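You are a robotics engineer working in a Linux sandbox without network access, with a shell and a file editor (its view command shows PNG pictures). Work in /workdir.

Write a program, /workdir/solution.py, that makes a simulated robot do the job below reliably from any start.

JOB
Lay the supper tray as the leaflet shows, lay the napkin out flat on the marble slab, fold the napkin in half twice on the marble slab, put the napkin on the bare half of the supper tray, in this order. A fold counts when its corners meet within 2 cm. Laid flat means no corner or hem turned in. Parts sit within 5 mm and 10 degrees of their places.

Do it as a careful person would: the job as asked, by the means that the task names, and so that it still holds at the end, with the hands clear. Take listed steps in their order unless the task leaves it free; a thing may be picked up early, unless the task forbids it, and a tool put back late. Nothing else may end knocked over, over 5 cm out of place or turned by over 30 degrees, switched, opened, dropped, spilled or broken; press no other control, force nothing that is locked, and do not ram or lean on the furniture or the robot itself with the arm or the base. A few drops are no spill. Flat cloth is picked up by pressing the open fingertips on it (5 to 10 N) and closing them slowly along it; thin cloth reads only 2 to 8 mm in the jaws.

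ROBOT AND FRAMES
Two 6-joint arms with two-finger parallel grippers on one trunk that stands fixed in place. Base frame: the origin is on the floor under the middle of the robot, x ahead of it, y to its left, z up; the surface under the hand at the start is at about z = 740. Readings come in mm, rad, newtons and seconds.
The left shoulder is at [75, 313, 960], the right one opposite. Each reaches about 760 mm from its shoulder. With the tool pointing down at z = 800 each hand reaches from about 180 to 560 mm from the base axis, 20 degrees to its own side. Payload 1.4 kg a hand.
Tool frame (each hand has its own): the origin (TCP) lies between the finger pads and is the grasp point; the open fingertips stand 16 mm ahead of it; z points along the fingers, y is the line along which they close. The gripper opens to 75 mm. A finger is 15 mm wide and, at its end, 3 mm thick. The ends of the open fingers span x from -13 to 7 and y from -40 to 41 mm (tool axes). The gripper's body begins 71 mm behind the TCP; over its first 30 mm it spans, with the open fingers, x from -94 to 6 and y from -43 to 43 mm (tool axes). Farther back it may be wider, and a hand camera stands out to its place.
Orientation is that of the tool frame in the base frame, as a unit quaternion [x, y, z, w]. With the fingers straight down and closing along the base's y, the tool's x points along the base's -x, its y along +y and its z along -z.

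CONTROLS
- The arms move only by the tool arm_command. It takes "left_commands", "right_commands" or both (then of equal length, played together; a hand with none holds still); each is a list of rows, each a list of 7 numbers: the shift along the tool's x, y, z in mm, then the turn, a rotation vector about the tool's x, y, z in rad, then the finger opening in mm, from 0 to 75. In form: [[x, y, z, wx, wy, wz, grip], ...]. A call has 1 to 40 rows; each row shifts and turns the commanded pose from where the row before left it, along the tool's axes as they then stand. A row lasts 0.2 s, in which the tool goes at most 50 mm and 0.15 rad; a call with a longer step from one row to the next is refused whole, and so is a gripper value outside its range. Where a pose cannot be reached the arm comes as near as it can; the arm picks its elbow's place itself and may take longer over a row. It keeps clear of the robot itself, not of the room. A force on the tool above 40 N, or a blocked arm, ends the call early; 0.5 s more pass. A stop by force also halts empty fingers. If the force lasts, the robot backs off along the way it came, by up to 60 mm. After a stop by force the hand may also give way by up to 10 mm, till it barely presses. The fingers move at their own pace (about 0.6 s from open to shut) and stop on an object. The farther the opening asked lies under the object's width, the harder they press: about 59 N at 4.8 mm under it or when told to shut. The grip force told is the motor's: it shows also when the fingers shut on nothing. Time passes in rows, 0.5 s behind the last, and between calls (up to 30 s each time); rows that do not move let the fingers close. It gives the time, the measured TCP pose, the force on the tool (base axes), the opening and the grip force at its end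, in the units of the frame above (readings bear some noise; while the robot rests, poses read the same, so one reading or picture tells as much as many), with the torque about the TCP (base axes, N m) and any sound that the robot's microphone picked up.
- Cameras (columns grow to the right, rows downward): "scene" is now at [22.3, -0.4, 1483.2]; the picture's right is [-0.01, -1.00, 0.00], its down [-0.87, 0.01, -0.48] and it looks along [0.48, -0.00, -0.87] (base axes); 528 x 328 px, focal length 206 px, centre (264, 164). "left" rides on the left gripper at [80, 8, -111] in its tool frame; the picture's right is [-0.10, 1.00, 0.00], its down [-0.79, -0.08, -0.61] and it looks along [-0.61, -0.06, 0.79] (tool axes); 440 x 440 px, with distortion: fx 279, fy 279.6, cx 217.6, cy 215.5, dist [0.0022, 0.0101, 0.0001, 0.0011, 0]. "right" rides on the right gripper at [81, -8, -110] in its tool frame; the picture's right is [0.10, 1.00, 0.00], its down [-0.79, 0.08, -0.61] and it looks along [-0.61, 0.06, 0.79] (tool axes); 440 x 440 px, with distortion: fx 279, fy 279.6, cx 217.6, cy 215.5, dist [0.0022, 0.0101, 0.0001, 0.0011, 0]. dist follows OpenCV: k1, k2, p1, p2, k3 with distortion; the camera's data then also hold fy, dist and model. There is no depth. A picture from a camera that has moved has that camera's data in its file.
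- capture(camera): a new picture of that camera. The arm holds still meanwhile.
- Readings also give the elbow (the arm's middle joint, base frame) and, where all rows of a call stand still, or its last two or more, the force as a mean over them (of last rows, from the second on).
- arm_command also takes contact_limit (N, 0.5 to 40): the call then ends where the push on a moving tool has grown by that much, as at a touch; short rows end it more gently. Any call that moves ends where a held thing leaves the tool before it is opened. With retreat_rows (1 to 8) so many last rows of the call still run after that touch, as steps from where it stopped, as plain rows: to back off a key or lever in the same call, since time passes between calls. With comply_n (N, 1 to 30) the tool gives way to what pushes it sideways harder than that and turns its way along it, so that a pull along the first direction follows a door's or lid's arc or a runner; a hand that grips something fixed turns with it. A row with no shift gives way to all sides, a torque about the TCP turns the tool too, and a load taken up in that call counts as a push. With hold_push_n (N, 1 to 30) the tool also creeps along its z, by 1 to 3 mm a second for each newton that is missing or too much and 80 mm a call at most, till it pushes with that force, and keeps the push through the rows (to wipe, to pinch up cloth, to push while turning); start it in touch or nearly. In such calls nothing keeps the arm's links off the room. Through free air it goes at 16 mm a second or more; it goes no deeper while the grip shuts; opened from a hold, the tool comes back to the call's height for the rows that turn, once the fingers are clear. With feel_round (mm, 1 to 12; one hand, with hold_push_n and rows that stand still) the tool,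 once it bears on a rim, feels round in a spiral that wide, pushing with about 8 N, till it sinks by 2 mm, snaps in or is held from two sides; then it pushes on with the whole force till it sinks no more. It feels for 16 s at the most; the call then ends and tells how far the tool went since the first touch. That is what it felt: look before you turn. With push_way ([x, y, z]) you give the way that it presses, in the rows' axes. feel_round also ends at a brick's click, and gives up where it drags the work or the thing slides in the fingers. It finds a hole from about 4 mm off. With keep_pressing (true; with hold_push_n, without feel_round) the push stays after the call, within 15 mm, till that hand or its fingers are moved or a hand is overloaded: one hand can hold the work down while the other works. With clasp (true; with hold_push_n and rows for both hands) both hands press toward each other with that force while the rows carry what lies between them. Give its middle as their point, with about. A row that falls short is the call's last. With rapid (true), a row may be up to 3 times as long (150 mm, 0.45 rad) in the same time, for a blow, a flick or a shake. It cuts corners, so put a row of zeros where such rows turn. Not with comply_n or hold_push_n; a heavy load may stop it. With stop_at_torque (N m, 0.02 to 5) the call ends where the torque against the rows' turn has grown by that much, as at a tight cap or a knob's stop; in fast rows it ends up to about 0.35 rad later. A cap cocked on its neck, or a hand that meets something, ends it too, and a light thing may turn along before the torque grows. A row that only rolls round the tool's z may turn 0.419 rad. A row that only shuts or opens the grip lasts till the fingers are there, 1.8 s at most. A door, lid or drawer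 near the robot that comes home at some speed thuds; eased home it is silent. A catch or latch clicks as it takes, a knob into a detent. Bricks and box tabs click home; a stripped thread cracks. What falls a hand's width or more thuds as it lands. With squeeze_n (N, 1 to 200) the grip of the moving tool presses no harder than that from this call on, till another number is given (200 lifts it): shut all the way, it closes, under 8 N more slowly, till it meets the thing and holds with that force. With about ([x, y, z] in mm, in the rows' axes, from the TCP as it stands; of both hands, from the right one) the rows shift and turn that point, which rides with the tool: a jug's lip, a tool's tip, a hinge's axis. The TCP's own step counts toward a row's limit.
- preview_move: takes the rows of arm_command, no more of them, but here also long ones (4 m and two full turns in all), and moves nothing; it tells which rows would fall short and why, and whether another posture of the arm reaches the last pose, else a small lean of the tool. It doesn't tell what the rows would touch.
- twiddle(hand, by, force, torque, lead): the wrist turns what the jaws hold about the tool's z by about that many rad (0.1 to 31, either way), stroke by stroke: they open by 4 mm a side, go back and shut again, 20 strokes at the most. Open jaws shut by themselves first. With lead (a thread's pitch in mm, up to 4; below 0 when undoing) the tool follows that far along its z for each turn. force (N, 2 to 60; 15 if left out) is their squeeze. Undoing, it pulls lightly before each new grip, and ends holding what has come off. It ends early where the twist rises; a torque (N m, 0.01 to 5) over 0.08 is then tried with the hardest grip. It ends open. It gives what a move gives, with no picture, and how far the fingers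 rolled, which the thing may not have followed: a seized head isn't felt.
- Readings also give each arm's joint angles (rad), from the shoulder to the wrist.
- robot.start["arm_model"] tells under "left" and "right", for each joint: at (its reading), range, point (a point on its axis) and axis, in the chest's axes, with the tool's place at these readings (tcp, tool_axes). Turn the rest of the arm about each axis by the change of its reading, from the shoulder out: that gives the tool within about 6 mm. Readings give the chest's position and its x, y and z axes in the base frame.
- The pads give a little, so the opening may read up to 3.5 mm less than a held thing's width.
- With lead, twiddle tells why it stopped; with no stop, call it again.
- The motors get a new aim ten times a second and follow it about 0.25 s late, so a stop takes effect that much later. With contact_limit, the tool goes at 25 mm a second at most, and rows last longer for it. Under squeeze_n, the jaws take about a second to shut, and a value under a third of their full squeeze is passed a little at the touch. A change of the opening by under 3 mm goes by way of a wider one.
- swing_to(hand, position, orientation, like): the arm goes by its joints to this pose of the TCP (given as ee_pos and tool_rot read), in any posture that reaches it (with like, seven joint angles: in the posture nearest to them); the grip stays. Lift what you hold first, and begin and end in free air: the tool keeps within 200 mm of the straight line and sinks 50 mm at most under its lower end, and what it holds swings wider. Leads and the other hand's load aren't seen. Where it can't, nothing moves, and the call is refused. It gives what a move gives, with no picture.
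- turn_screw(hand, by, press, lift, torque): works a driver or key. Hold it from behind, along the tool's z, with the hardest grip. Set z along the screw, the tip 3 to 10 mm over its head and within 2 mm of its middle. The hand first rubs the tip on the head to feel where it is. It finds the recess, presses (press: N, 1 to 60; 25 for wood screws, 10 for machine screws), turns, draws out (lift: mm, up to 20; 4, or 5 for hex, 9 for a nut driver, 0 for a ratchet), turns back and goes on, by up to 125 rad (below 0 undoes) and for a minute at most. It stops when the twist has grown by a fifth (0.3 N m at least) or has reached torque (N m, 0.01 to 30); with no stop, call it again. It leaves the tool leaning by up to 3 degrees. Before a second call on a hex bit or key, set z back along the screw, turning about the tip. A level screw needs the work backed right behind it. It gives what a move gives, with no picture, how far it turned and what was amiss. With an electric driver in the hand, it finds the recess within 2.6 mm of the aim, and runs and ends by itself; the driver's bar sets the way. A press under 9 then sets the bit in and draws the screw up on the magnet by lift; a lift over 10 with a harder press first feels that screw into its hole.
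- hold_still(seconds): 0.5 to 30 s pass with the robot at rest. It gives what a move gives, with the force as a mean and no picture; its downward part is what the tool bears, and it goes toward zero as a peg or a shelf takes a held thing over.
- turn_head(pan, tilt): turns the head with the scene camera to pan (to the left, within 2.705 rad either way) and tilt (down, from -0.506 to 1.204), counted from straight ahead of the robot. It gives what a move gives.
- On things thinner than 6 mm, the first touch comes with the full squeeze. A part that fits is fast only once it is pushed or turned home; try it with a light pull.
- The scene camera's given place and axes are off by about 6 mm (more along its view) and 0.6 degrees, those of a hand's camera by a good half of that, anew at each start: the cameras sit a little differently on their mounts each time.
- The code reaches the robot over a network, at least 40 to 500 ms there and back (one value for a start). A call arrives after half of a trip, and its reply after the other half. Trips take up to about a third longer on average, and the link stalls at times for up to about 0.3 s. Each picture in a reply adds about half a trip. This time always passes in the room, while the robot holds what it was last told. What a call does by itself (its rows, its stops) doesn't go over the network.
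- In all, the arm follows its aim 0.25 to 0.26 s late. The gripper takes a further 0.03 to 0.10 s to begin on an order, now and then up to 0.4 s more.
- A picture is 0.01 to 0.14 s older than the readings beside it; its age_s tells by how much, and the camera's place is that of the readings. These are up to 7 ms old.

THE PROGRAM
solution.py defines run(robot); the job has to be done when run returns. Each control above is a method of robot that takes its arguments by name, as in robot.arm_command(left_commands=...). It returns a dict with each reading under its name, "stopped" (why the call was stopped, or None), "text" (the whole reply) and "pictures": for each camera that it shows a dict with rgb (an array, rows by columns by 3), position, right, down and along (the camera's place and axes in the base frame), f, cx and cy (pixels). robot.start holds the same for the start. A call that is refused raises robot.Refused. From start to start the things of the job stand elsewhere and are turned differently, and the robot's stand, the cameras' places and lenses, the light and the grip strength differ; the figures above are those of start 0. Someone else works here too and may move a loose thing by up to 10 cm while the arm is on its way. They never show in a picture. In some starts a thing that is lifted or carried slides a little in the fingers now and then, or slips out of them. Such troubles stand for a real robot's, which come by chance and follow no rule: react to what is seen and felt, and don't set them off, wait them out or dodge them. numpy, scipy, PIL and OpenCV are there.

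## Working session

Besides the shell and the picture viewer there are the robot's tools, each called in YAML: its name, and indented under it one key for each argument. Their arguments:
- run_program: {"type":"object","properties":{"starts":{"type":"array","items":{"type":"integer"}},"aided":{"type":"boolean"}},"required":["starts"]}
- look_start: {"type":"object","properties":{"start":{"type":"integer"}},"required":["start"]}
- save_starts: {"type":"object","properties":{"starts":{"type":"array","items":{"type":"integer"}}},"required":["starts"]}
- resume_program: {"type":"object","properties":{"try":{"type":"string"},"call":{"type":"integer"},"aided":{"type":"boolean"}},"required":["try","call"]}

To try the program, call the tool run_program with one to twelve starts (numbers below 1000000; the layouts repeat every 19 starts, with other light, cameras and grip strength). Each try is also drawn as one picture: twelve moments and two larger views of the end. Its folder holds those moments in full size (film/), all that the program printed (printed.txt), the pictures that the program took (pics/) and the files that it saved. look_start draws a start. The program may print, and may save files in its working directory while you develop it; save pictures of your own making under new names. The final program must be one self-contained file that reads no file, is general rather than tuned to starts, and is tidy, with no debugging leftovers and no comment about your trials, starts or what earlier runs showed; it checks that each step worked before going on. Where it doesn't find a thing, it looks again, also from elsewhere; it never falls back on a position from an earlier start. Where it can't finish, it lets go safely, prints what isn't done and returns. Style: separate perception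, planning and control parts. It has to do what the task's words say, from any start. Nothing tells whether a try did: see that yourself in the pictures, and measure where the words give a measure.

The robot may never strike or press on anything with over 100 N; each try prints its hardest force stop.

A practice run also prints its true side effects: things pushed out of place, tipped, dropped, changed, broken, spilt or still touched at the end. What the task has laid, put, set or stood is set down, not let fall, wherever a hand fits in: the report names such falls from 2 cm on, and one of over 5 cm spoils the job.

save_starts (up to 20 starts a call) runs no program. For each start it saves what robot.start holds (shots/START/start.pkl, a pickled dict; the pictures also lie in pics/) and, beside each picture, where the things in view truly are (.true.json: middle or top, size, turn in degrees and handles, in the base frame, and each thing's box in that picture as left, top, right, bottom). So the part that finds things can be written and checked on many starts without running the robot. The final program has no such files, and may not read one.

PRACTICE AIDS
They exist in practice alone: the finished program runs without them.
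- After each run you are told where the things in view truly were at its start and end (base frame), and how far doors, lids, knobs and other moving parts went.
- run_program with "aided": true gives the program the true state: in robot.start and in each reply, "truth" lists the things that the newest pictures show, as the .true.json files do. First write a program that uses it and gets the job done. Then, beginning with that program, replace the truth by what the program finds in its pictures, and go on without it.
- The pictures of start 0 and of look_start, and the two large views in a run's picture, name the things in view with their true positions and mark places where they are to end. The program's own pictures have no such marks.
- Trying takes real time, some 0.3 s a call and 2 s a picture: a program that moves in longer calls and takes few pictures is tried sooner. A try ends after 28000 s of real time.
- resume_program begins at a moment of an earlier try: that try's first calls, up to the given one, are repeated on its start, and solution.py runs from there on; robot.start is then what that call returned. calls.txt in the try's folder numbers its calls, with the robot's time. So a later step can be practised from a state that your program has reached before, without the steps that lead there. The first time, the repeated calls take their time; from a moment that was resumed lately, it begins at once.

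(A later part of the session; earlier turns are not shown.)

```bash
cd /workdir; cat b.sh; wc -l dev/p*.py dev/x_*.py; cat dev/p9_cloth.py
```

```text
cd /workdir/dev; cat p[0-9]*.py x_base.py "$@" devlog.py > ../solution.py; python3 -m py_compile ../solution.py; date
rm -rf /workdir/tmp/lock*
   284 dev/p0_geometry.py
   271 dev/p1_views.py
   325 dev/p2_things.py
   164 dev/p3_napkin.py
   127 dev/p4_planning.py
    89 dev/p5_a_itemplan.py
   102 dev/p5_clothplan.py
   178 dev/p6_control.py
   168 dev/p7_hands.py
   222 dev/p8_items.py
   207 dev/p9_cloth.py
    14 dev/pv.py
    72 dev/x_base.py
    45 dev/x_cal.py
    19 dev/x_close.py
    37 dev/x_cloth.py
    75 dev/x_clothlib.py
     8 dev/x_items.py
    56 dev/x_lib2.py
    24 dev/x_meas.py
    40 dev/x_pin.py
     6 dev/x_prev.py
  2533 total


# ======================================================================================
# The job: the napkin
# ======================================================================================

STUB = 30.0             # this much of a pinched hem stands between the fingers
TAUT = 9.0              # each hand is told to go this much farther than a held hem lets it


class NapkinWork:
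    """Corners are counted anticlockwise from the near right one."""

    def __init__(self, hands, table, tray):
        self.hands, self.slab, self.tray = hands, table.slab.middle, tray
        self.turned = False
        board_edge = table.board.middle[1] - np.abs(table.board.axes[1]) @ table.board.half
        left = min(self.slab[1] + 15, board_edge - 160, 285)
        self.middle = at_height([max(402, self.slab[0] - 42), max(left, self.slab[1] - 45)], TABLE_Z)

    def look(self, middle=None, half=(165, 165)):
        hands, middle = self.hands, self.middle if middle is None else middle
        hands.park(hands.right)
        points = middle + np.array(combinations(*np.outer(half, np.linspace(-1, 1, 7)), [0])).T
        self.views = hands.look_at(hands.left, points, 130 + 1.45 * max(half), 0)
        self.napkin = Napkin(self.views, middle, self.tray.box())
        return self.napkin

    def plan_hems(self, takes, laters, track=pinch_track()):
        """Pinches for the left hand or for both. A take is a corner, its neighbour, and the distance from the corner."""
        hems = [self.napkin.hem_point(*take) for take in takes]
        wishes = [(point + (track[0, 3] / 2 - 12) * inward, inward, later) for (point, inward), later in zip(hems, laters)]
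        return self.hands.plan_touches(self.hands.both[:len(takes)], wishes, track)

    def put_down(self):
        """After a mishap: a hand that still holds cloth lays it down, and both hands rise."""
        hands = self.hands
        for arm in sorted(hands.both, key=Arm.holds):
            if arm.holds():
                outward = unit(at_height(arm.tips(), TABLE_Z) - self.middle)
                if arm.tips()[2] > TABLE_Z + 60:
                    outward = unit([-1, 0.7 if arm is hands.left else -0.7, 0])
                    hands.park(hands.other(arm))
                    hands.carry([arm], [[(self.middle + d * outward + z * UP, arm.axes())]
                                        for d, z in ((-60, 240), (130, 12))], 20)
                hands.let_go([arm], outward)
            elif arm.tips()[2] < TABLE_Z + 70:
                hands.glide([arm], [60 * UP], 15, PINCH_OPENING)

    def draw_out(self):
        """Pulls the crumpled napkin by its far left part, so that two corners lie apart and within reach."""
        hands, arms, napkin = self.hands, [self.hands.left], self.napkin
        inward = unit(napkin.middle - napkin.corners[2])
        point = napkin.corners[2] + 30 * inward
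        hands.pinch(arms, hands.plan_touches(arms, [(point, inward, None)], pinch_track(50, 1, 0), 1))
        pull = self.middle + [70, self.pull, 0] - point
        hands.glide(arms, [0.1 * pull + 20 * UP, 0.95 * pull + 20 * UP, pull], 15)
        hands.glide(arms, [30 * UP, 80 * UP], 10, [15, 30, 45])

    def plan_spread(self, first, second, insets):
        chord = wrap(heading(self.napkin.corners[first] - self.napkin.corners[second]) - np.pi / 2)
        takes = [(first, second, insets[0]), (second, first, insets[1])]
        inwards = np.array([heading(self.napkin.hem_point(*take)[1]) for take in takes])
        turns = -chord - wrap(inwards - chord, np.pi)
        laters = [(self.middle + [-120, y, 0], angle) for y, angle in zip((110, -110), inwards + turns)]
        return self.plan_hems(takes, laters), turns, NAPKIN_SIDE - sum(insets)

    def spread(self):
        """Lifts the napkin by two corners, lets it hang with a taut hem and lays it down toward the robot."""
        hands, arms, middle = self.hands, self.hands.both, self.middle
        plan, turns, width = self.choose_spread()
        starts, held = hands.pinch(arms, plan)
        between, centre = starts[0] - starts[1], starts.mean(0)
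        chord, half = wrap(heading(between) - np.pi / 2), norm(between) / 2 + 4

        def station(point, share=1.0):
            across = half * way((1 - share) * chord + np.pi / 2)
            return [(point + side * across, about(UP, share * turned) @ axes) for side, turned, axes in zip((1, -1), turns, held)]

        above, hang = at_height(centre + 70 * unit(self.napkin.middle - centre), 880), middle + [80, 0, 300]
        hands.carry(arms, [station(above, 0), station(at_height((above + middle) / 2, 980), 0.4),
                           station(middle + [20, 0, 290], 0.8), station(hang)], 25)
        while (arms[1].miss() - arms[0].miss())[1] / 2 < TAUT - 2 and half < width / 2 + TAUT:
            half = min(half + 8, width / 2 + TAUT)
            hands.carry(arms, [station(hang)], 6)
        path = [(168, 295), (166, 266), (105, 242), (22, 158), (-58, 78), (-122, 10)]
        hands.carry(arms, [station(middle + [x, 0, z]) for x, z in path], 15)
        hands.let_go(arms, way(np.pi), length=37)
        self.turned = self.napkin.area > 0.6 * NAPKIN_SIDE ** 2

    def turn_hem_out(self):
        """Both hands scoop the near hem outward, where it has fallen back over the cloth."""
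        hems = [self.napkin.hem_point(*take) for take in ((3, 0, 40), (0, 3, 40))]
        depths = np.clip((NAPKIN_SIDE - self.napkin.sides()[[2, 0]]) / 2 + 24, 36, 50)
        self.hands.smooth(self.hands.both, [(point + depth * inward, -inward) for (point, inward), depth in zip(hems, depths)], SCOOP)

    def stroke(self, point, outward):
        """Strokes with the nearer hand, or with the other if that one can't."""
        for arm in sorted(self.hands.both, key=lambda arm: norm(point - arm.model.kin.base)):
            try:
                self.hands.park(self.hands.other(arm))
                return self.hands.smooth([arm], [(point, outward)])
            except Trouble as trouble:
                P("TROUBLE stroke", trouble)  #D
                self.put_down()

    def iron_corner(self, corner, depth=48):
        frame = self.napkin.frame()
        outward = unit(unit(frame[corner] - frame[corner - 1]) + unit(frame[corner] - frame[(corner + 1) % 4]))
        self.stroke(frame[corner] - depth * outward, outward)

    def lay_flat(self):
        steps = []
        while not self.look().is_flat() or not self.turned:
            if len(steps) == 9:
                raise Trouble("the napkin doesn't lie flat")
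            right, far, left, near = self.napkin.sides() / NAPKIN_SIDE
            if not steps or self.napkin.area < 0.3 * NAPKIN_SIDE ** 2:
                steps.append(self.draw_out)
            elif min(far, near) > 0.92 and 0.76 < min(right, left) < 0.92 and steps[-2:] != [self.turn_hem_out] * 2:
                steps.append(self.turn_hem_out)
            else:
                steps.append(self.spread)
            self.attempt(steps[-1])
        for corner in np.flatnonzero(self.napkin.dents()[0] > 7):
            self.iron_corner(corner)

    def slide(self, shift):
        """Presses both fingertips on the napkin's leading side and draws it along."""
        frame, ahead = self.napkin.frame(), unit(shift)
        point = frame.mean(0) + 0.3 * NAPKIN_SIDE * ahead
        self.hands.smooth([self.hands.left], [(point, ahead)], np.array([[0, 0, 0, 50], [norm(shift), 0, 0, 50]]))

    def attempt(self, step):
        try:
            step()
            return True
        except Trouble as trouble:
            P("TROUBLE", trouble, [a.stopped for a in self.hands.both])  #D
            self.put_down()
            return False

    def choose_spread(self):
        napkin = self.napkin
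        crumpled = napkin.area < 0.6 * NAPKIN_SIDE ** 2
        for first, second in [(3, 0), (1, 0), (0, 1)] if crumpled else [(1, 0), (0, 1), (3, 0)]:
            try:
                return self.plan_spread(first, second, self.insets if crumpled else (12, 12))
            except Trouble:
                continue
        raise Trouble("no two corners are within reach")

    def fold(self, arms, takes, lift, height, dip, end, aside=0.0, lean=0.0):
        """Takes an edge over to the opposite one, and follows that one if it slides meanwhile."""
        hands, frame = self.hands, self.napkin.frame()
        a, b, _ = takes[0]
        edge, target = frame[[a, b]], frame[[(2 * a - b) % 4, (a + 2) % 4]]
        ahead, across = unit(target.sum(0) - edge.sum(0)), unit(edge[0] - edge[1])
        starts, held = hands.pinch(arms, self.plan_hems(takes, [(end, heading(ahead)) for end in target], pinch_track(dip=dip)))
        held = [about(UP, wrap(heading(ahead) - heading(axes[:, 1]), np.pi)) @ axes for axes in held]
        sides = np.linspace(1, -1, len(arms))[:, None] * (len(arms) - 1)

        def go(ends, forward, *path, step=10):
            hands.carry(arms, [[(end + d * forward + z * UP, about(np.cross(UP, forward), share * lean) @ axes)
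                                for end, axes in zip(ends, held)] for d, z, share in path], step)

        def watch(*motion):
            tips, views = np.array([arm.tips() + arm.miss() for arm in arms]), [arm.look() for arm in arms]
            return views, self.napkin.motion(views, tips[(tips @ ahead).argmax()], ahead, *motion)

        def landing(spin, shift):
            first, second = (target - STUB * ahead) @ spin.T + shift
            return (first + second) / 2 + (sides * half + aside) * unit(first - second), spin @ ahead

        go(starts + TAUT * sides * across, ahead, *lift)
        views, motion = watch(np.eye(3), np.zeros(3))
        if len(arms) == 1 and self.napkin.still_lies(views[0], a):
            go(starts, ahead, (30, 50, 0), (0, height + 1, 0))
            hands.let_go(arms, -ahead, height)
            raise Trouble("a layer of the napkin stayed behind")
        half = norm(arms[0].tips() + arms[0].miss() - arms[-1].tips() - arms[-1].miss()) / 2 + 2
        free = NAPKIN_SIDE / 2 - STUB
        go(*landing(*motion), (4 - free, free - 6, 0.1), (-0.55 * free, 0.78 * free, 0.4), (-0.27 * free, 0.43 * free, 0.8))
        motion = watch(*motion)[1]
        go(*landing(*motion), (end[0] - 10, end[1] + 10, 1), (end[0] - 3, end[1], 1), step=5)
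        motion = watch(*motion)[1]
        ends, forward = landing(*motion)
        go(ends, forward, (*end[:2], 1), step=5)
        for arm in arms:
            arm.settle(1.5, 3)
        watch(*motion)
        hands.let_slip(arms, forward, end[2])
        return ends + STUB * forward, forward

    def move_to_tray(self, opening, diagonal):
        hands, arms, frame, bare = self.hands, [self.hands.left], self.napkin.frame(), self.tray.point([-64, 0, 0])
        point, inward = self.napkin.hem_point(0, 1, norm(frame[1] - frame[0]) / 2)
        ahead, reach = way(-np.pi / 2), NAPKIN_SIDE / 4
        if diagonal:
            point, inward, ahead, reach = frame[0], unit(frame[2] - frame[0]), way(-0.75 * np.pi), 1.41 * reach
        wish = point + (opening / 2 - 11) * inward, inward, (bare, heading(-ahead))
        (start,), (held,) = hands.pinch(arms, hands.plan_touches(arms, [wish], pinch_track(opening, opening / 2, 2), 10))
        held = about(UP, wrap(heading(-ahead) - heading(inward))) @ held
        goal = at_height(bare + (reach - opening + 20) * ahead, TABLE_Z)
        path = [start + [0, -20, 40], goal - 55 * ahead + [0, 140, 46], goal - 55 * ahead + 46 * UP, goal + 20 * UP]
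        hands.carry(arms, [[(point, held)] for point in path], 12)
        hands.let_go(arms, ahead, 19, 30)
```

```bash
cd /workdir; cat dev/p3_napkin.py
```

```text
# ======================================================================================
# Perception: the napkin
# ======================================================================================

NAPKIN_SIDE = 288.0
CHECKS, CHECK_PITCH = 12, 23.3      # whole dark checks along a side, and their spacing


class Napkin:
    """The napkin's outline from above, and its four outermost corners, anticlockwise from the near right one."""

    def __init__(self, views, middle, tray):
        grid = Grid(middle - 260, middle + 260)
        points = grid.points(middle[2] + 3)
        red, self.seen = mosaic(views, points, lambda view: view.redness)
        red = self.seen * (red - np.median(red[self.seen & (np.abs(red) < 0.12)]))
        cloth = np.uint8(red > np.where(tray.distance(points) < 14, 0.55, 0.1)) & cv2.dilate(np.uint8(red > 0.6), disc(22))
        cloth = cv2.morphologyEx(cv2.erode(cloth, disc(1)), cv2.MORPH_CLOSE, disc(12))
        outlines = cv2.findContours(cloth, cv2.RETR_EXTERNAL, cv2.CHAIN_APPROX_NONE)[0]
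        outline = max(outlines, key=cv2.contourArea, default=None)
        if outline is None or cv2.contourArea(outline) < 5000:
            raise Trouble("the napkin is not in view")
        self.grid, self.area, self.pattern = grid, cv2.contourArea(outline), blur(cloth_shade(red), 1.5)
        self.outline = at_height(grid.place(outline[:, 0]), TABLE_Z)
        self.hull = at_height(grid.place(cv2.convexHull(outline)[:, 0]), TABLE_Z)
        self.corners = widest_four(self.hull)
        self.middle = self.corners.mean(0)
        self.weave = Weave(grid, red, self.frame())

    def box(self):
        return Box((self.hull.min(0) + self.hull.max(0)) / 2, np.ptp(self.hull, axis=0) / 2 + [-10, -10, 55])

    def edge(self, start, end, low, high):
        """A point and the direction of the outline between low and high mm along the way from start to end."""
        ahead = unit(end - start)
        inward = np.cross(UP, ahead) * np.sign(np.cross(ahead, self.middle - start)[2])
        along, across = (self.outline - start) @ ahead, (self.outline - start) @ inward
        stops = np.linspace(low, high, 24)
        depth = np.array([across[np.abs(along - stop) < 4].min(initial=99) for stop in stops])
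        slope = np.median((depth[12:] - depth[:12]) / (stops[12] - stops[0]))
        return start + np.median(depth - slope * stops) * inward, unit(ahead + slope * inward)

    def frame(self):
        """Where the corners would be if the four sides ran straight on."""
        sides = zip(self.corners, np.roll(self.corners, -1, 0))
        lines = [self.edge(a, b, 0.08 * norm(b - a), 0.92 * norm(b - a)) for a, b in sides]
        return np.array([crossing(*lines[k - 1], *lines[k]) for k in range(4)])

    def hem_point(self, corner, toward, distance):
        """The point of the edge at that distance from a corner, and the way inward there."""
        if self.weave.is_whole():
            return self.weave.hem_point(corner, toward, distance)
        start, end, other = self.corners[[corner, toward, (2 * corner - toward) % 4]]
        point, ahead = self.edge(start, end, max(distance - 25, 4), distance + 35)
        meeting = crossing(point, ahead, *self.edge(start, other, 4, 40))
        inward = np.cross(UP, ahead) * np.sign(np.cross(end - start, self.middle - start)[2])
        return point + (distance + np.clip((meeting - point) @ ahead, -6, 6)) * ahead, inward

    def dents(self):
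        """How far the outline stays from each corner of the weave, and from each of its hems."""
        rim = np.array([[self.weave.place(at) for at in row] for row in np.linspace(self.weave.corners, np.roll(self.weave.corners, -1, 0), 13)])
        gaps = norm(rim[:, :, None] - self.outline).min(-1)
        return gaps[0], gaps[2:-2].max(0)

    def sides(self):
        frame = self.frame()
        return norm(np.roll(frame, -1, 0) - frame)

    def is_spread(self):
        return self.weave.is_whole() and self.dents()[1].max() < 16

    def still_lies(self, view, corner):
        """Whether the view shows cloth where that corner lay."""
        patch = self.frame()[corner] + 30 * unit(self.middle - self.frame()[corner])
        red, seen = mosaic([view], Grid(patch - 20, patch + 20, 2).points(), lambda view: view.redness)
        return seen.mean() > 0.3 and (red[seen] > 0.5).mean() > 0.1

    def motion(self, view, ahead, spin, shift):
        """Renews the turn and shift that the cloth ahead of a hand has made, by its checks and its edge."""
        points = self.grid.points(TABLE_Z + 3)[::4, ::4].reshape(-1, 3)
        hull = np.float32(self.hull[:, :2])
        points = points[[cv2.pointPolygonTest(hull, tuple(point[:2]), True) > -32 for point in points]]
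        now = points @ spin.T + shift
        red, seen = mosaic([view], now, lambda view: view.redness)
        seen &= ((now - view.tool[0] - view.tool[1] @ TIPS) @ ahead > 12) & (norm(now - view.place) < 1.9 * (view.place[2] - TABLE_Z))
        if seen.sum() < 60:
            return spin, shift
        plain = np.median(view.redness[(view.clear > 0) & (np.abs(view.redness) < 0.12)])
        some = np.flatnonzero(seen)[np.linspace(0, seen.sum() - 1, 600).astype(int)]
        places, values = points[some], cloth_shade(red[some] - plain)
        pivot, best = places.mean(0), np.zeros(3)
        for steps, count in (([3, 3, 0.03], 11), ([0.6, 0.6, 0.007], 4)):
            tried = best + np.array(combinations(*[np.arange(-n, n + 1) for n in (count, count, 4)])).T * steps
            before = (places - pivot - at_height(tried, 0)[:, None]) @ about(UP, tried[:, 2]) + pivot
            misfit = np.abs(sample(self.pattern, self.grid.pixel(before)) - values).mean(1)
            best = tried[(misfit + 0.02 * ((tried / np.r_[14 + 18 * np.abs(ahead[:2]), 0.1]) ** 2).sum(1)).argmin()]
        more = about(UP, best[2])
        return spin @ more, shift + spin @ (pivot + at_height(best, 0) - more @ pivot)


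class Weave:
    """The whole dark checks of the top layer, numbered away from the robot and to the left."""

    def __init__(self, grid, red, frame):
        soft = blur(np.minimum(red, 0.7), 3)
        points = at_height(grid.place(np.argwhere((soft == cv2.dilate(soft, disc(7))) & (soft > 0.42))[:, ::-1]), TABLE_Z)
        if not len(points):
            raise Trouble("the napkin's checks are not in view")
        ways = CHECK_PITCH * unit([frame[1] + frame[2] - frame[0] - frame[3], frame[2] + frame[3] - frame[0] - frame[1]])
        reached = [norm(points - frame.mean(0)).argmin()]
        numbers = [np.zeros(2)]
        for check, number in zip(reached, numbers):
            for step in np.vstack([np.eye(2), -np.eye(2)]):
                misses = norm(points - points[check] - step @ ways)
                if misses.min() < 6 and misses.argmin() not in reached:
                    reached.append(misses.argmin())
                    numbers.append(number + step)
        self.points, self.numbers = points[reached], np.array(numbers)
        self.numbers -= [max(range(1 - CHECKS, 1), key=lambda first: ((line >= first) & (line < first + CHECKS)).sum())
                         for line in self.numbers.T]
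        self.count = ((self.numbers >= 0) & (self.numbers < CHECKS)).all(1).sum()
        (near, far), (right, left) = [self.hems(grid, soft, axis) for axis in (0, 1)]
        self.corners = np.array([[near, right], [far, right], [far, left], [near, left]])

    def hems(self, grid, soft, axis):
        """The numbers of two opposite hems: one lies half a pitch out, the other runs through a further row of checks."""
        low, high = [sample(soft, grid.pixel([self.place(np.roll([row, along], axis)) for along in range(CHECKS)])).mean()
                     for row in (-0.85, CHECKS - 0.15)]
        return (-0.95, CHECKS - 0.5) if low > high else (-0.5, CHECKS - 0.05)

    def is_whole(self):
        return self.count > CHECKS * (CHECKS - 1) + 4

    def place(self, number):
        """Where the cloth at these numbers would lie if it ran on flat from the inner checks nearby."""
        offsets = self.numbers - number
        far = norm(offsets) + 9 * ((self.numbers < 1) | (self.numbers > CHECKS - 2)).any(1)
        weights = np.exp(-(far - far.min()) ** 2 / 8)[:, None]
        return np.linalg.lstsq(np.c_[offsets, 1 + 0 * far] * weights, self.points * weights, rcond=None)[0][2]

    def hem_point(self, corner, toward, distance):
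        along = unit(self.corners[toward] - self.corners[corner])
        point, further = [self.place(self.corners[corner] + along * (distance / CHECK_PITCH + more)) for more in (0, 3)]
        return point, np.cross(UP, unit(further - point)) * (1 if toward == (corner + 1) % 4 else -1)


def cloth_shade(redness):
    """0 on the marble, 0.4 on the napkin's pink stripes and 1 on its dark checks."""
    return np.interp(redness, [0.03, 0.14, 0.7], [0, 0.4, 1])


def crossing(first, first_way, second, second_way):
    sine = np.cross(first_way, second_way)[2]
    return first + first_way * np.cross(second - first, second_way)[2] / (sine if abs(sine) > 0.05 else np.inf)


def widest_four(hull):
    """The four points of a convex outline that span the largest area."""
    height = np.cross((hull[None] - hull[:, None])[:, :, None], (hull[None] - hull[:, None])[:, None])[..., 2]
    a, c = np.unravel_index((height.max(2) - height.min(2)).argmax(), height.shape[:2])
    corners = hull[[a, height[a, c].argmin(), c, height[a, c].argmax()]]
    return np.roll(corners, -corners.sum(1).argmin(), 0)
```

```bash
cd /workdir; cat dev/p5_clothplan.py; cat dev/x_base.py; cat dev/x_cloth.py
```

```text
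# ======================================================================================
# Planning: hands on the cloth
# ======================================================================================

PINCH_OPENING = 40.0


def pinch_track(opening=PINCH_OPENING, slide=13.0, dip=0.5):
    """A track has rows of: the hand's way ahead, its rise, the lean that lowers the hind finger, and the opening."""
    return np.array([[0, 0, dip / opening, opening], [slide, 0, dip / opening, 0]])


PRESS = np.array([[0, 12, 0, 66], [0, 0, 0, 66.0]])
STROKE = np.array([[0, 0, 0.05, 0], [9, 0, 0.05, 10], [45, 0, 0.05, 70]])
SCOOP = np.array([[0, 0, 0.03, 0], [11, 0, 0.03, 17], [21, 6, 0.3, 38], [31, 6, 0.22, 55], [41, 1, 0.04, 73]])


def touch_options(model, point, ahead, later, track, solids, weight):
    """Costs and motor angles (hovering, just above, along the track) of the ways to touch at a point, best first.

    The fingers are to move along ahead. later is a place where they must be able to move along another heading,
    and that heading."""
    pleat = heading(ahead) + np.pi / 2
    yaw, tilt = combinations(pleat + np.radians(np.arange(-180, 180, 7.5)), np.radians(np.arange(-20, 50, 5.0)))
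    stops = np.vstack([track[0], track[0], track, track[-1]])
    stops[[0, 1, -1], 1] += 14
    axes = about(way(pleat + wrap(yaw - pleat, np.pi))[:, None], -stops[:, 2]) @ tool_axes(yaw, tilt)[:, None]
    places = point + stops[:, :2] @ [ahead, UP] - axes @ TIPS
    places[:, 0] -= 52 * axes[:, 0, :, 2]
    q, good = model.solve(places, axes)
    cost = np.abs(tilt) + tilt ** 2 + 0.15 * q[:, 1, 5] ** 2 + weight * np.abs(wrap(yaw - pleat, np.pi))
    if later is not None:
        roll = wrap(yaw + later[1] - heading(ahead) - model.kin.bearing(later[0]))
        cost = cost + 4 * np.maximum(np.abs(roll) - 1.85, 0)
    q, cost = q[good.all(1), :-1], cost[good.all(1)]
    room = np.min([arm_clearance(model, q[:, k], opening, solids) for k, opening in enumerate(stops[:-1, 3])], 0)
    order = np.argsort(np.where(room > 3, cost, np.inf))[:(room > 3).sum()]
    return cost[order], q[order]


def best_together(models, options):
    """The cheapest of each arm's options such that the arms stay well apart; None if there is none."""
    if not all(len(cost) for cost, _ in options):
        return None
    if len(models) == 1:
        return [options[0][1][0]]
    coarse = np.r_[0, 1, 28:30, 30:39:2, 39:42, 44:55]
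    (first, radii), (second, _) = [model.balls(q[:150], PINCH_OPENING, False) for model, (_, q) in zip(models, options)]
    first, second, radii = first[..., coarse, :], second[..., coarse, :], radii[coarse]
    costs = options[0][0][:150, None] + options[1][0][:150]
    order, best, choice = np.argsort(costs, axis=None), np.inf, None
    for start in range(0, len(order), 300):
        a, b = np.unravel_index(order[start:start + 300], costs.shape)
        if costs[a[0], b[0]] >= best:
            break
        spare = gap_between(first[a], radii, second[b], radii).min(1) - ARM_GAP
        total = costs[a, b] + np.where(spare > 6, np.maximum(30 - spare, 0) / 60, np.inf)
        if total.min() < best:
            best, choice = total.min(), [options[0][1][a[total.argmin()]], options[1][1][b[total.argmin()]]]
    return choice


def plan_touches(models, wishes, track, solids, weight=3.0):
    """Each arm's motor angles, and the openings, for wishes of a point, a way ahead and a later need."""
    found = best_together(models, [touch_options(model, *wish, track, solids, weight) for model, wish in zip(models, wishes)])
    if not found:
        raise Trouble("the napkin can't be reached there")
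    return found, track[:, 3]


def plan_carry(models, starts, stations, solids, step):
    """Paths that take the fingertips through stations (a point and wanted axes for each hand), leaning as needed."""
    twist, lean, aside = combinations(np.radians([-90, -60, -40, -25, -12, 0, 12, 25, 40, 60, 90]),
                                      np.radians(np.arange(-36, 79, 6)), np.radians([-30, -15, 0, 15, 30]))
    paths = [[q] for q in starts]
    for station in stations:
        options = []
        for model, path, (point, wanted) in zip(models, paths, station):
            place, before = model.pose(path[-1])
            bearing = model.kin.bearing(point)
            axes = about(way(bearing), aside) @ about(way(bearing - np.pi / 2), lean) @ about(UP, twist) @ wanted
            spin = turn_vector(before.T @ axes)
            share = np.array([[1 / 3], [2 / 3], [1.0]])
            axes = before @ turn(spin[:, None] * share)
            tips = place + before @ TIPS
            q, good = model.solve(tips + (point - tips) * share - axes @ TIPS, axes)
            cost = 1.3 * np.abs(twist) + 0.6 * np.hypot(lean, aside) + 0.3 * norm(spin) + 2 * np.maximum(0.75 - q[:, -1, 2], 0)
            q, cost = q[good.all(1)], cost[good.all(1)]
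            cost = cost + np.where(arm_clearance(model, q, PINCH_OPENING, solids).min(1) > 4, 0, np.inf)
            order = np.argsort(cost)[:np.isfinite(cost).sum()]
            options.append((cost[order], q[order]))
        found = best_together(models, options)
        if not found:
            raise Trouble(f"the napkin can't be carried to {np.round(station[0][0])}" + str([len(c) for c, _ in options]))
        ends = [q[-1] for q in found]
        lines = [np.array([path[-1], *straight_path(model, path[-1], [model.pose(end)], step)])
                 for model, path, end in zip(models, paths, ends)]
        for path, line in zip(paths, lines):
            path += list(resample(line, np.arange(len(line)), max(map(len, lines)))[1:])
    return [path[1:] for path in paths]

SURVEY={'right':[(45,300,985,0,0,75),(30,400,930,60,0,75),(60,380,985,-20,15,0),(75,380,960,-70,0,75),(55,330,930,20,-8,0),(15,280,985,40,0,75),(0,260,985,0,0,75)],
 'left':[(70,250,985,0,0,0),(52,370,985,-10,12,0),(40,390,950,-75,0,75),(30,250,985,0,0,0),(15,380,985,0,15,0),(-5,400,930,70,0,75),(-25,250,985,0,0,0),(-45,400,950,50,0,75),(-25,340,890,0,-15,75),(10,330,990,-60,0,75)]}
def P(*a):
    print(DEV.calls(),*a,file=open('out.txt','a'))
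def survey(H):
    cal=Calibration([a.model for a in H.both])
    H.travel(H.left,H.polar(H.left,*SURVEY['left'][0][:5]),0)
    H.views=[]
    for a in H.both[::-1]:
        W=[]
        for ps in SURVEY[a.side]:
            H.travel(a,H.polar(a,*ps[:5]),ps[5]); W.append(a.look()); cal.add(W[-1])
        cal.tips[a.side]=find_fingertips([w for w in W if w.opening>70])
        a.model.white=find_white(W);H.views+=W
    P('cal',cal.solve(),len(cal.pairs));tb=Table(H.views)
    cal.decks=[tb.board,Box(tb.tray.middle-[0,0,7],[160,105,4],tb.tray.axes)];cal.solve((2,1.2,.8,.6,.6,.6));H.table=Table(H.views)
    DEV.note('models',**{a.side:dict(errors=a.model.errors) for a in H.both})
def begin(robot,resume=None):
    truth()
    if robot.start['time_s']<1:
        H=Hands(robot);survey(H);return H
    import pickle
    now=robot.start;Lg=pickle.load(open(f'/workdir/runs/{resume}/log.pkl','rb'));robot.start=Lg[0][2];H=Hands(robot)
    for a in H.both:
        a.read(now);a.aim=a.q;a.grip=a.opening if a.opening>4 else 0.
        a.model.errors=[kw for n,kw,r in Lg if n=='note:models'][-1][a.side]['errors']
    for l in Lg[:40]: TR.update({t['name']:t for t in l[2].get('truth') or [] if t['name'] not in TR})
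    return H
TR={}
def truth():
    TR.update({t['name']:t for t in DEV.truth or []});return TR
def ticket():
    import os
    for n in range(99):
        try: os.mkdir(f'/workdir/tmp/lock{n}');return n
        except FileExistsError: pass
def cors(): return np.array(truth()['napkin']['own_corners'])
def plog(*t): P(*t,cors().ravel().astype(int)-[0,0,740]*4,truth()['napkin']['lies_open'],truth()['napkin']['top_z'])
def after(cls,name,f):
    old=getattr(cls,name)
    def new(s,*a,**k):
        r=old(s,*a,**k);f(s,r,*a);return r
    setattr(cls,name,new)
def quiet(H):
    try:
        for a,b in((H.left,20),(H.right,0)): H.travel(a,H.polar(a,b,430,1250,0,120))
    except Exception as e: P('quiet',e)
def yaw_of(x): return int(np.degrees(wrap(heading(x.axes()[:,1])-np.pi/2)))
def tp(arms): return np.array([a.tips()+a.miss()-[0,0,740] for a in arms]).ravel().round().astype(int)
def before(cls,name,f):
    old=getattr(cls,name)
    def new(s,*a,**k):
        f(s,*a);return old(s,*a,**k)
    setattr(cls,name,new)
after(Hands,'pinch',lambda s,r,arms,*a:plog('pinch',[(float(x.opening),yaw_of(x),int(np.degrees(np.arcsin(-x.pose()[1][2,0])))) for x in arms],tp(arms)))
def looked(s,r,*a):
    DEV.note('napkin',count=len(s.views),slab=a[0] if a else s.middle);plog('LOOK',round(r.area/288**2,2),r.sides().astype(int),np.round(r.dents()).ravel().astype(int));r.true=cors()
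after(NapkinWork,'look',looked)
before(Hands,'let_go',lambda s,arms,*a:plog('landed',tp(arms),[yaw_of(a) for a in arms],np.round([a.miss() for a in arms]).ravel()))
before(Hands,'glide',lambda s,arms,o,*a:plog('swept',tp(arms)) if o[0][2]==25 else 0)
after(Hands,'smooth',lambda s,r,*a:plog('smoothed'))
def moved(s,r,views,behind,ahead,*a):
    k=np.argsort(s.true@ahead)[2:];P('motion seen',(s.true[k]@r[0].T+r[1]-s.true[k])[:,:2].ravel().round(),'true',(cors()-s.true)[k,:2].ravel().round(),'tips',behind.round(),cors().ravel().astype(int)-[0,0,740]*4)
after(Napkin,'motion',moved)
NM=dict(cup='pudding cup',bottle='cream bottle',shaker='cinnamon shaker',spoon='pudding spoon')
def tc(item):
    t=truth()[NM[item.name]];return np.array(t['centre'])+(0 if item.stands else 28.5*way(np.radians(t['yaw'])))
def ie(item,pose): return f"err {pose[0]-tc(item)} tilt {np.degrees(np.arccos(pose[1][2,2])):.0f}/{truth()[NM[item.name]]['tilt']}"
def ts(item):
    t=truth()['supper tray'];return (tc(item)-t['centre'])@about(UP,np.radians(t['yaw']+90))+[0,0,12]-item.seat
def se(item,target): return f"seen {item.pose[0]-target[0]} true {ts(item)}"

def true_motion(s,views,behind,ahead,*a):
    k=np.argsort(s.true@ahead)[2:];A,B=s.true[k],cors()[k];R=about(UP,wrap(heading(B[1]-B[0])-heading(A[1]-A[0])))
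    P('watch',(B@ahead-behind@ahead).round(),cors().ravel().astype(int)-[0,0,740]*4,tp(HH.both))
    return R,at_height(B.mean(0)-R@A.mean(0),0)
Napkin.motion=true_motion
Napkin.is_flat=lambda s:truth()['napkin']['lies_open']>=.93 and norm(cors()-np.roll(cors(),1,0)).min()>252
after(Hands,'rub',lambda s,r,arms,plan,f:plog('pressed') if plan[1][0]==66 else 0)
def side(H,c):
    try:
        q=plan_close_view(H.left.model,H.left.aim,c,[],[],H.room(H.left,75));H.travel(H.left,q[0],75);H.left.look()
    except Exception as e: P('side',e)
def setup(robot):
    global HH
    HH=H=begin(robot);items=make_items();tray=Tray(H.table.tray,items)
    H.solids=[i.solid(tray.seat(i)) for i in items]+tray.solids()+H.table.solids()
    return H,NapkinWork(H,H.table,tray)
Napkin.still_lies=lambda s,v,c:cors()[np.argsort(s.true[:,1])[:2],2].min()<25
def run(robot):
    n=ticket();H,W=setup(robot);P('variant',n);W.insets=(32,12);W.pull=(125,100)[n%2];R=[]
    W.lay_flat();W.look()
    if W.napkin.frame()[:,0].min()<243:
        W.attempt(lambda:W.slide(np.array([258-W.napkin.frame()[:,0].min(),0,0])));W.look()
    P('STAGE flat')
    for _ in range(3):
        if W.attempt(lambda:R.append(W.fold(H.both,[(3,0,20),(0,3,20)],[(0,25,0),(0,80,0),(0,140,0)],9,.5,((0,13,0),(0,13,6),(-1,21,3))[n//4]))): break
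        W.look()
    e,f=R[-1];m=e.mean(0)-70*f;W.look(m,(95,165));P('STAGE fold1')
    W.attempt(lambda:H.smooth(H.both,[(p-60*f+UP,f) for p in e]))
    for _ in range(3):
        W.look(m,(95,165));P('STAGE fold1')
        if W.attempt(lambda:R.append(W.fold([H.left],[(1,0,W.napkin.sides()[0]*.5)],[(0,25,0),(30,62,0),(80,85,0)],10,(4.4,6.4)[n%2],(0,18,3),3,(.4,.7)[n//2%2]))): break
    e,f=R[-1];m=e.mean(0)-70*f;W.look(m,(95,95));P('STAGE fold2')
    p,i=W.napkin.hem_point(2,3,25);o=unit(-i+.6*np.cross(UP,i));W.stroke(p-52*o/(o@-i)+2*UP,o)
    W.look(m,(95,95));P('STAGE ironed')
    W.attempt(lambda:W.move_to_tray(48,1))
    W.look(W.tray.point([-64,0,8]),(95,95));P('STAGE tray');side(H,cors().mean(0));quiet(H)
```

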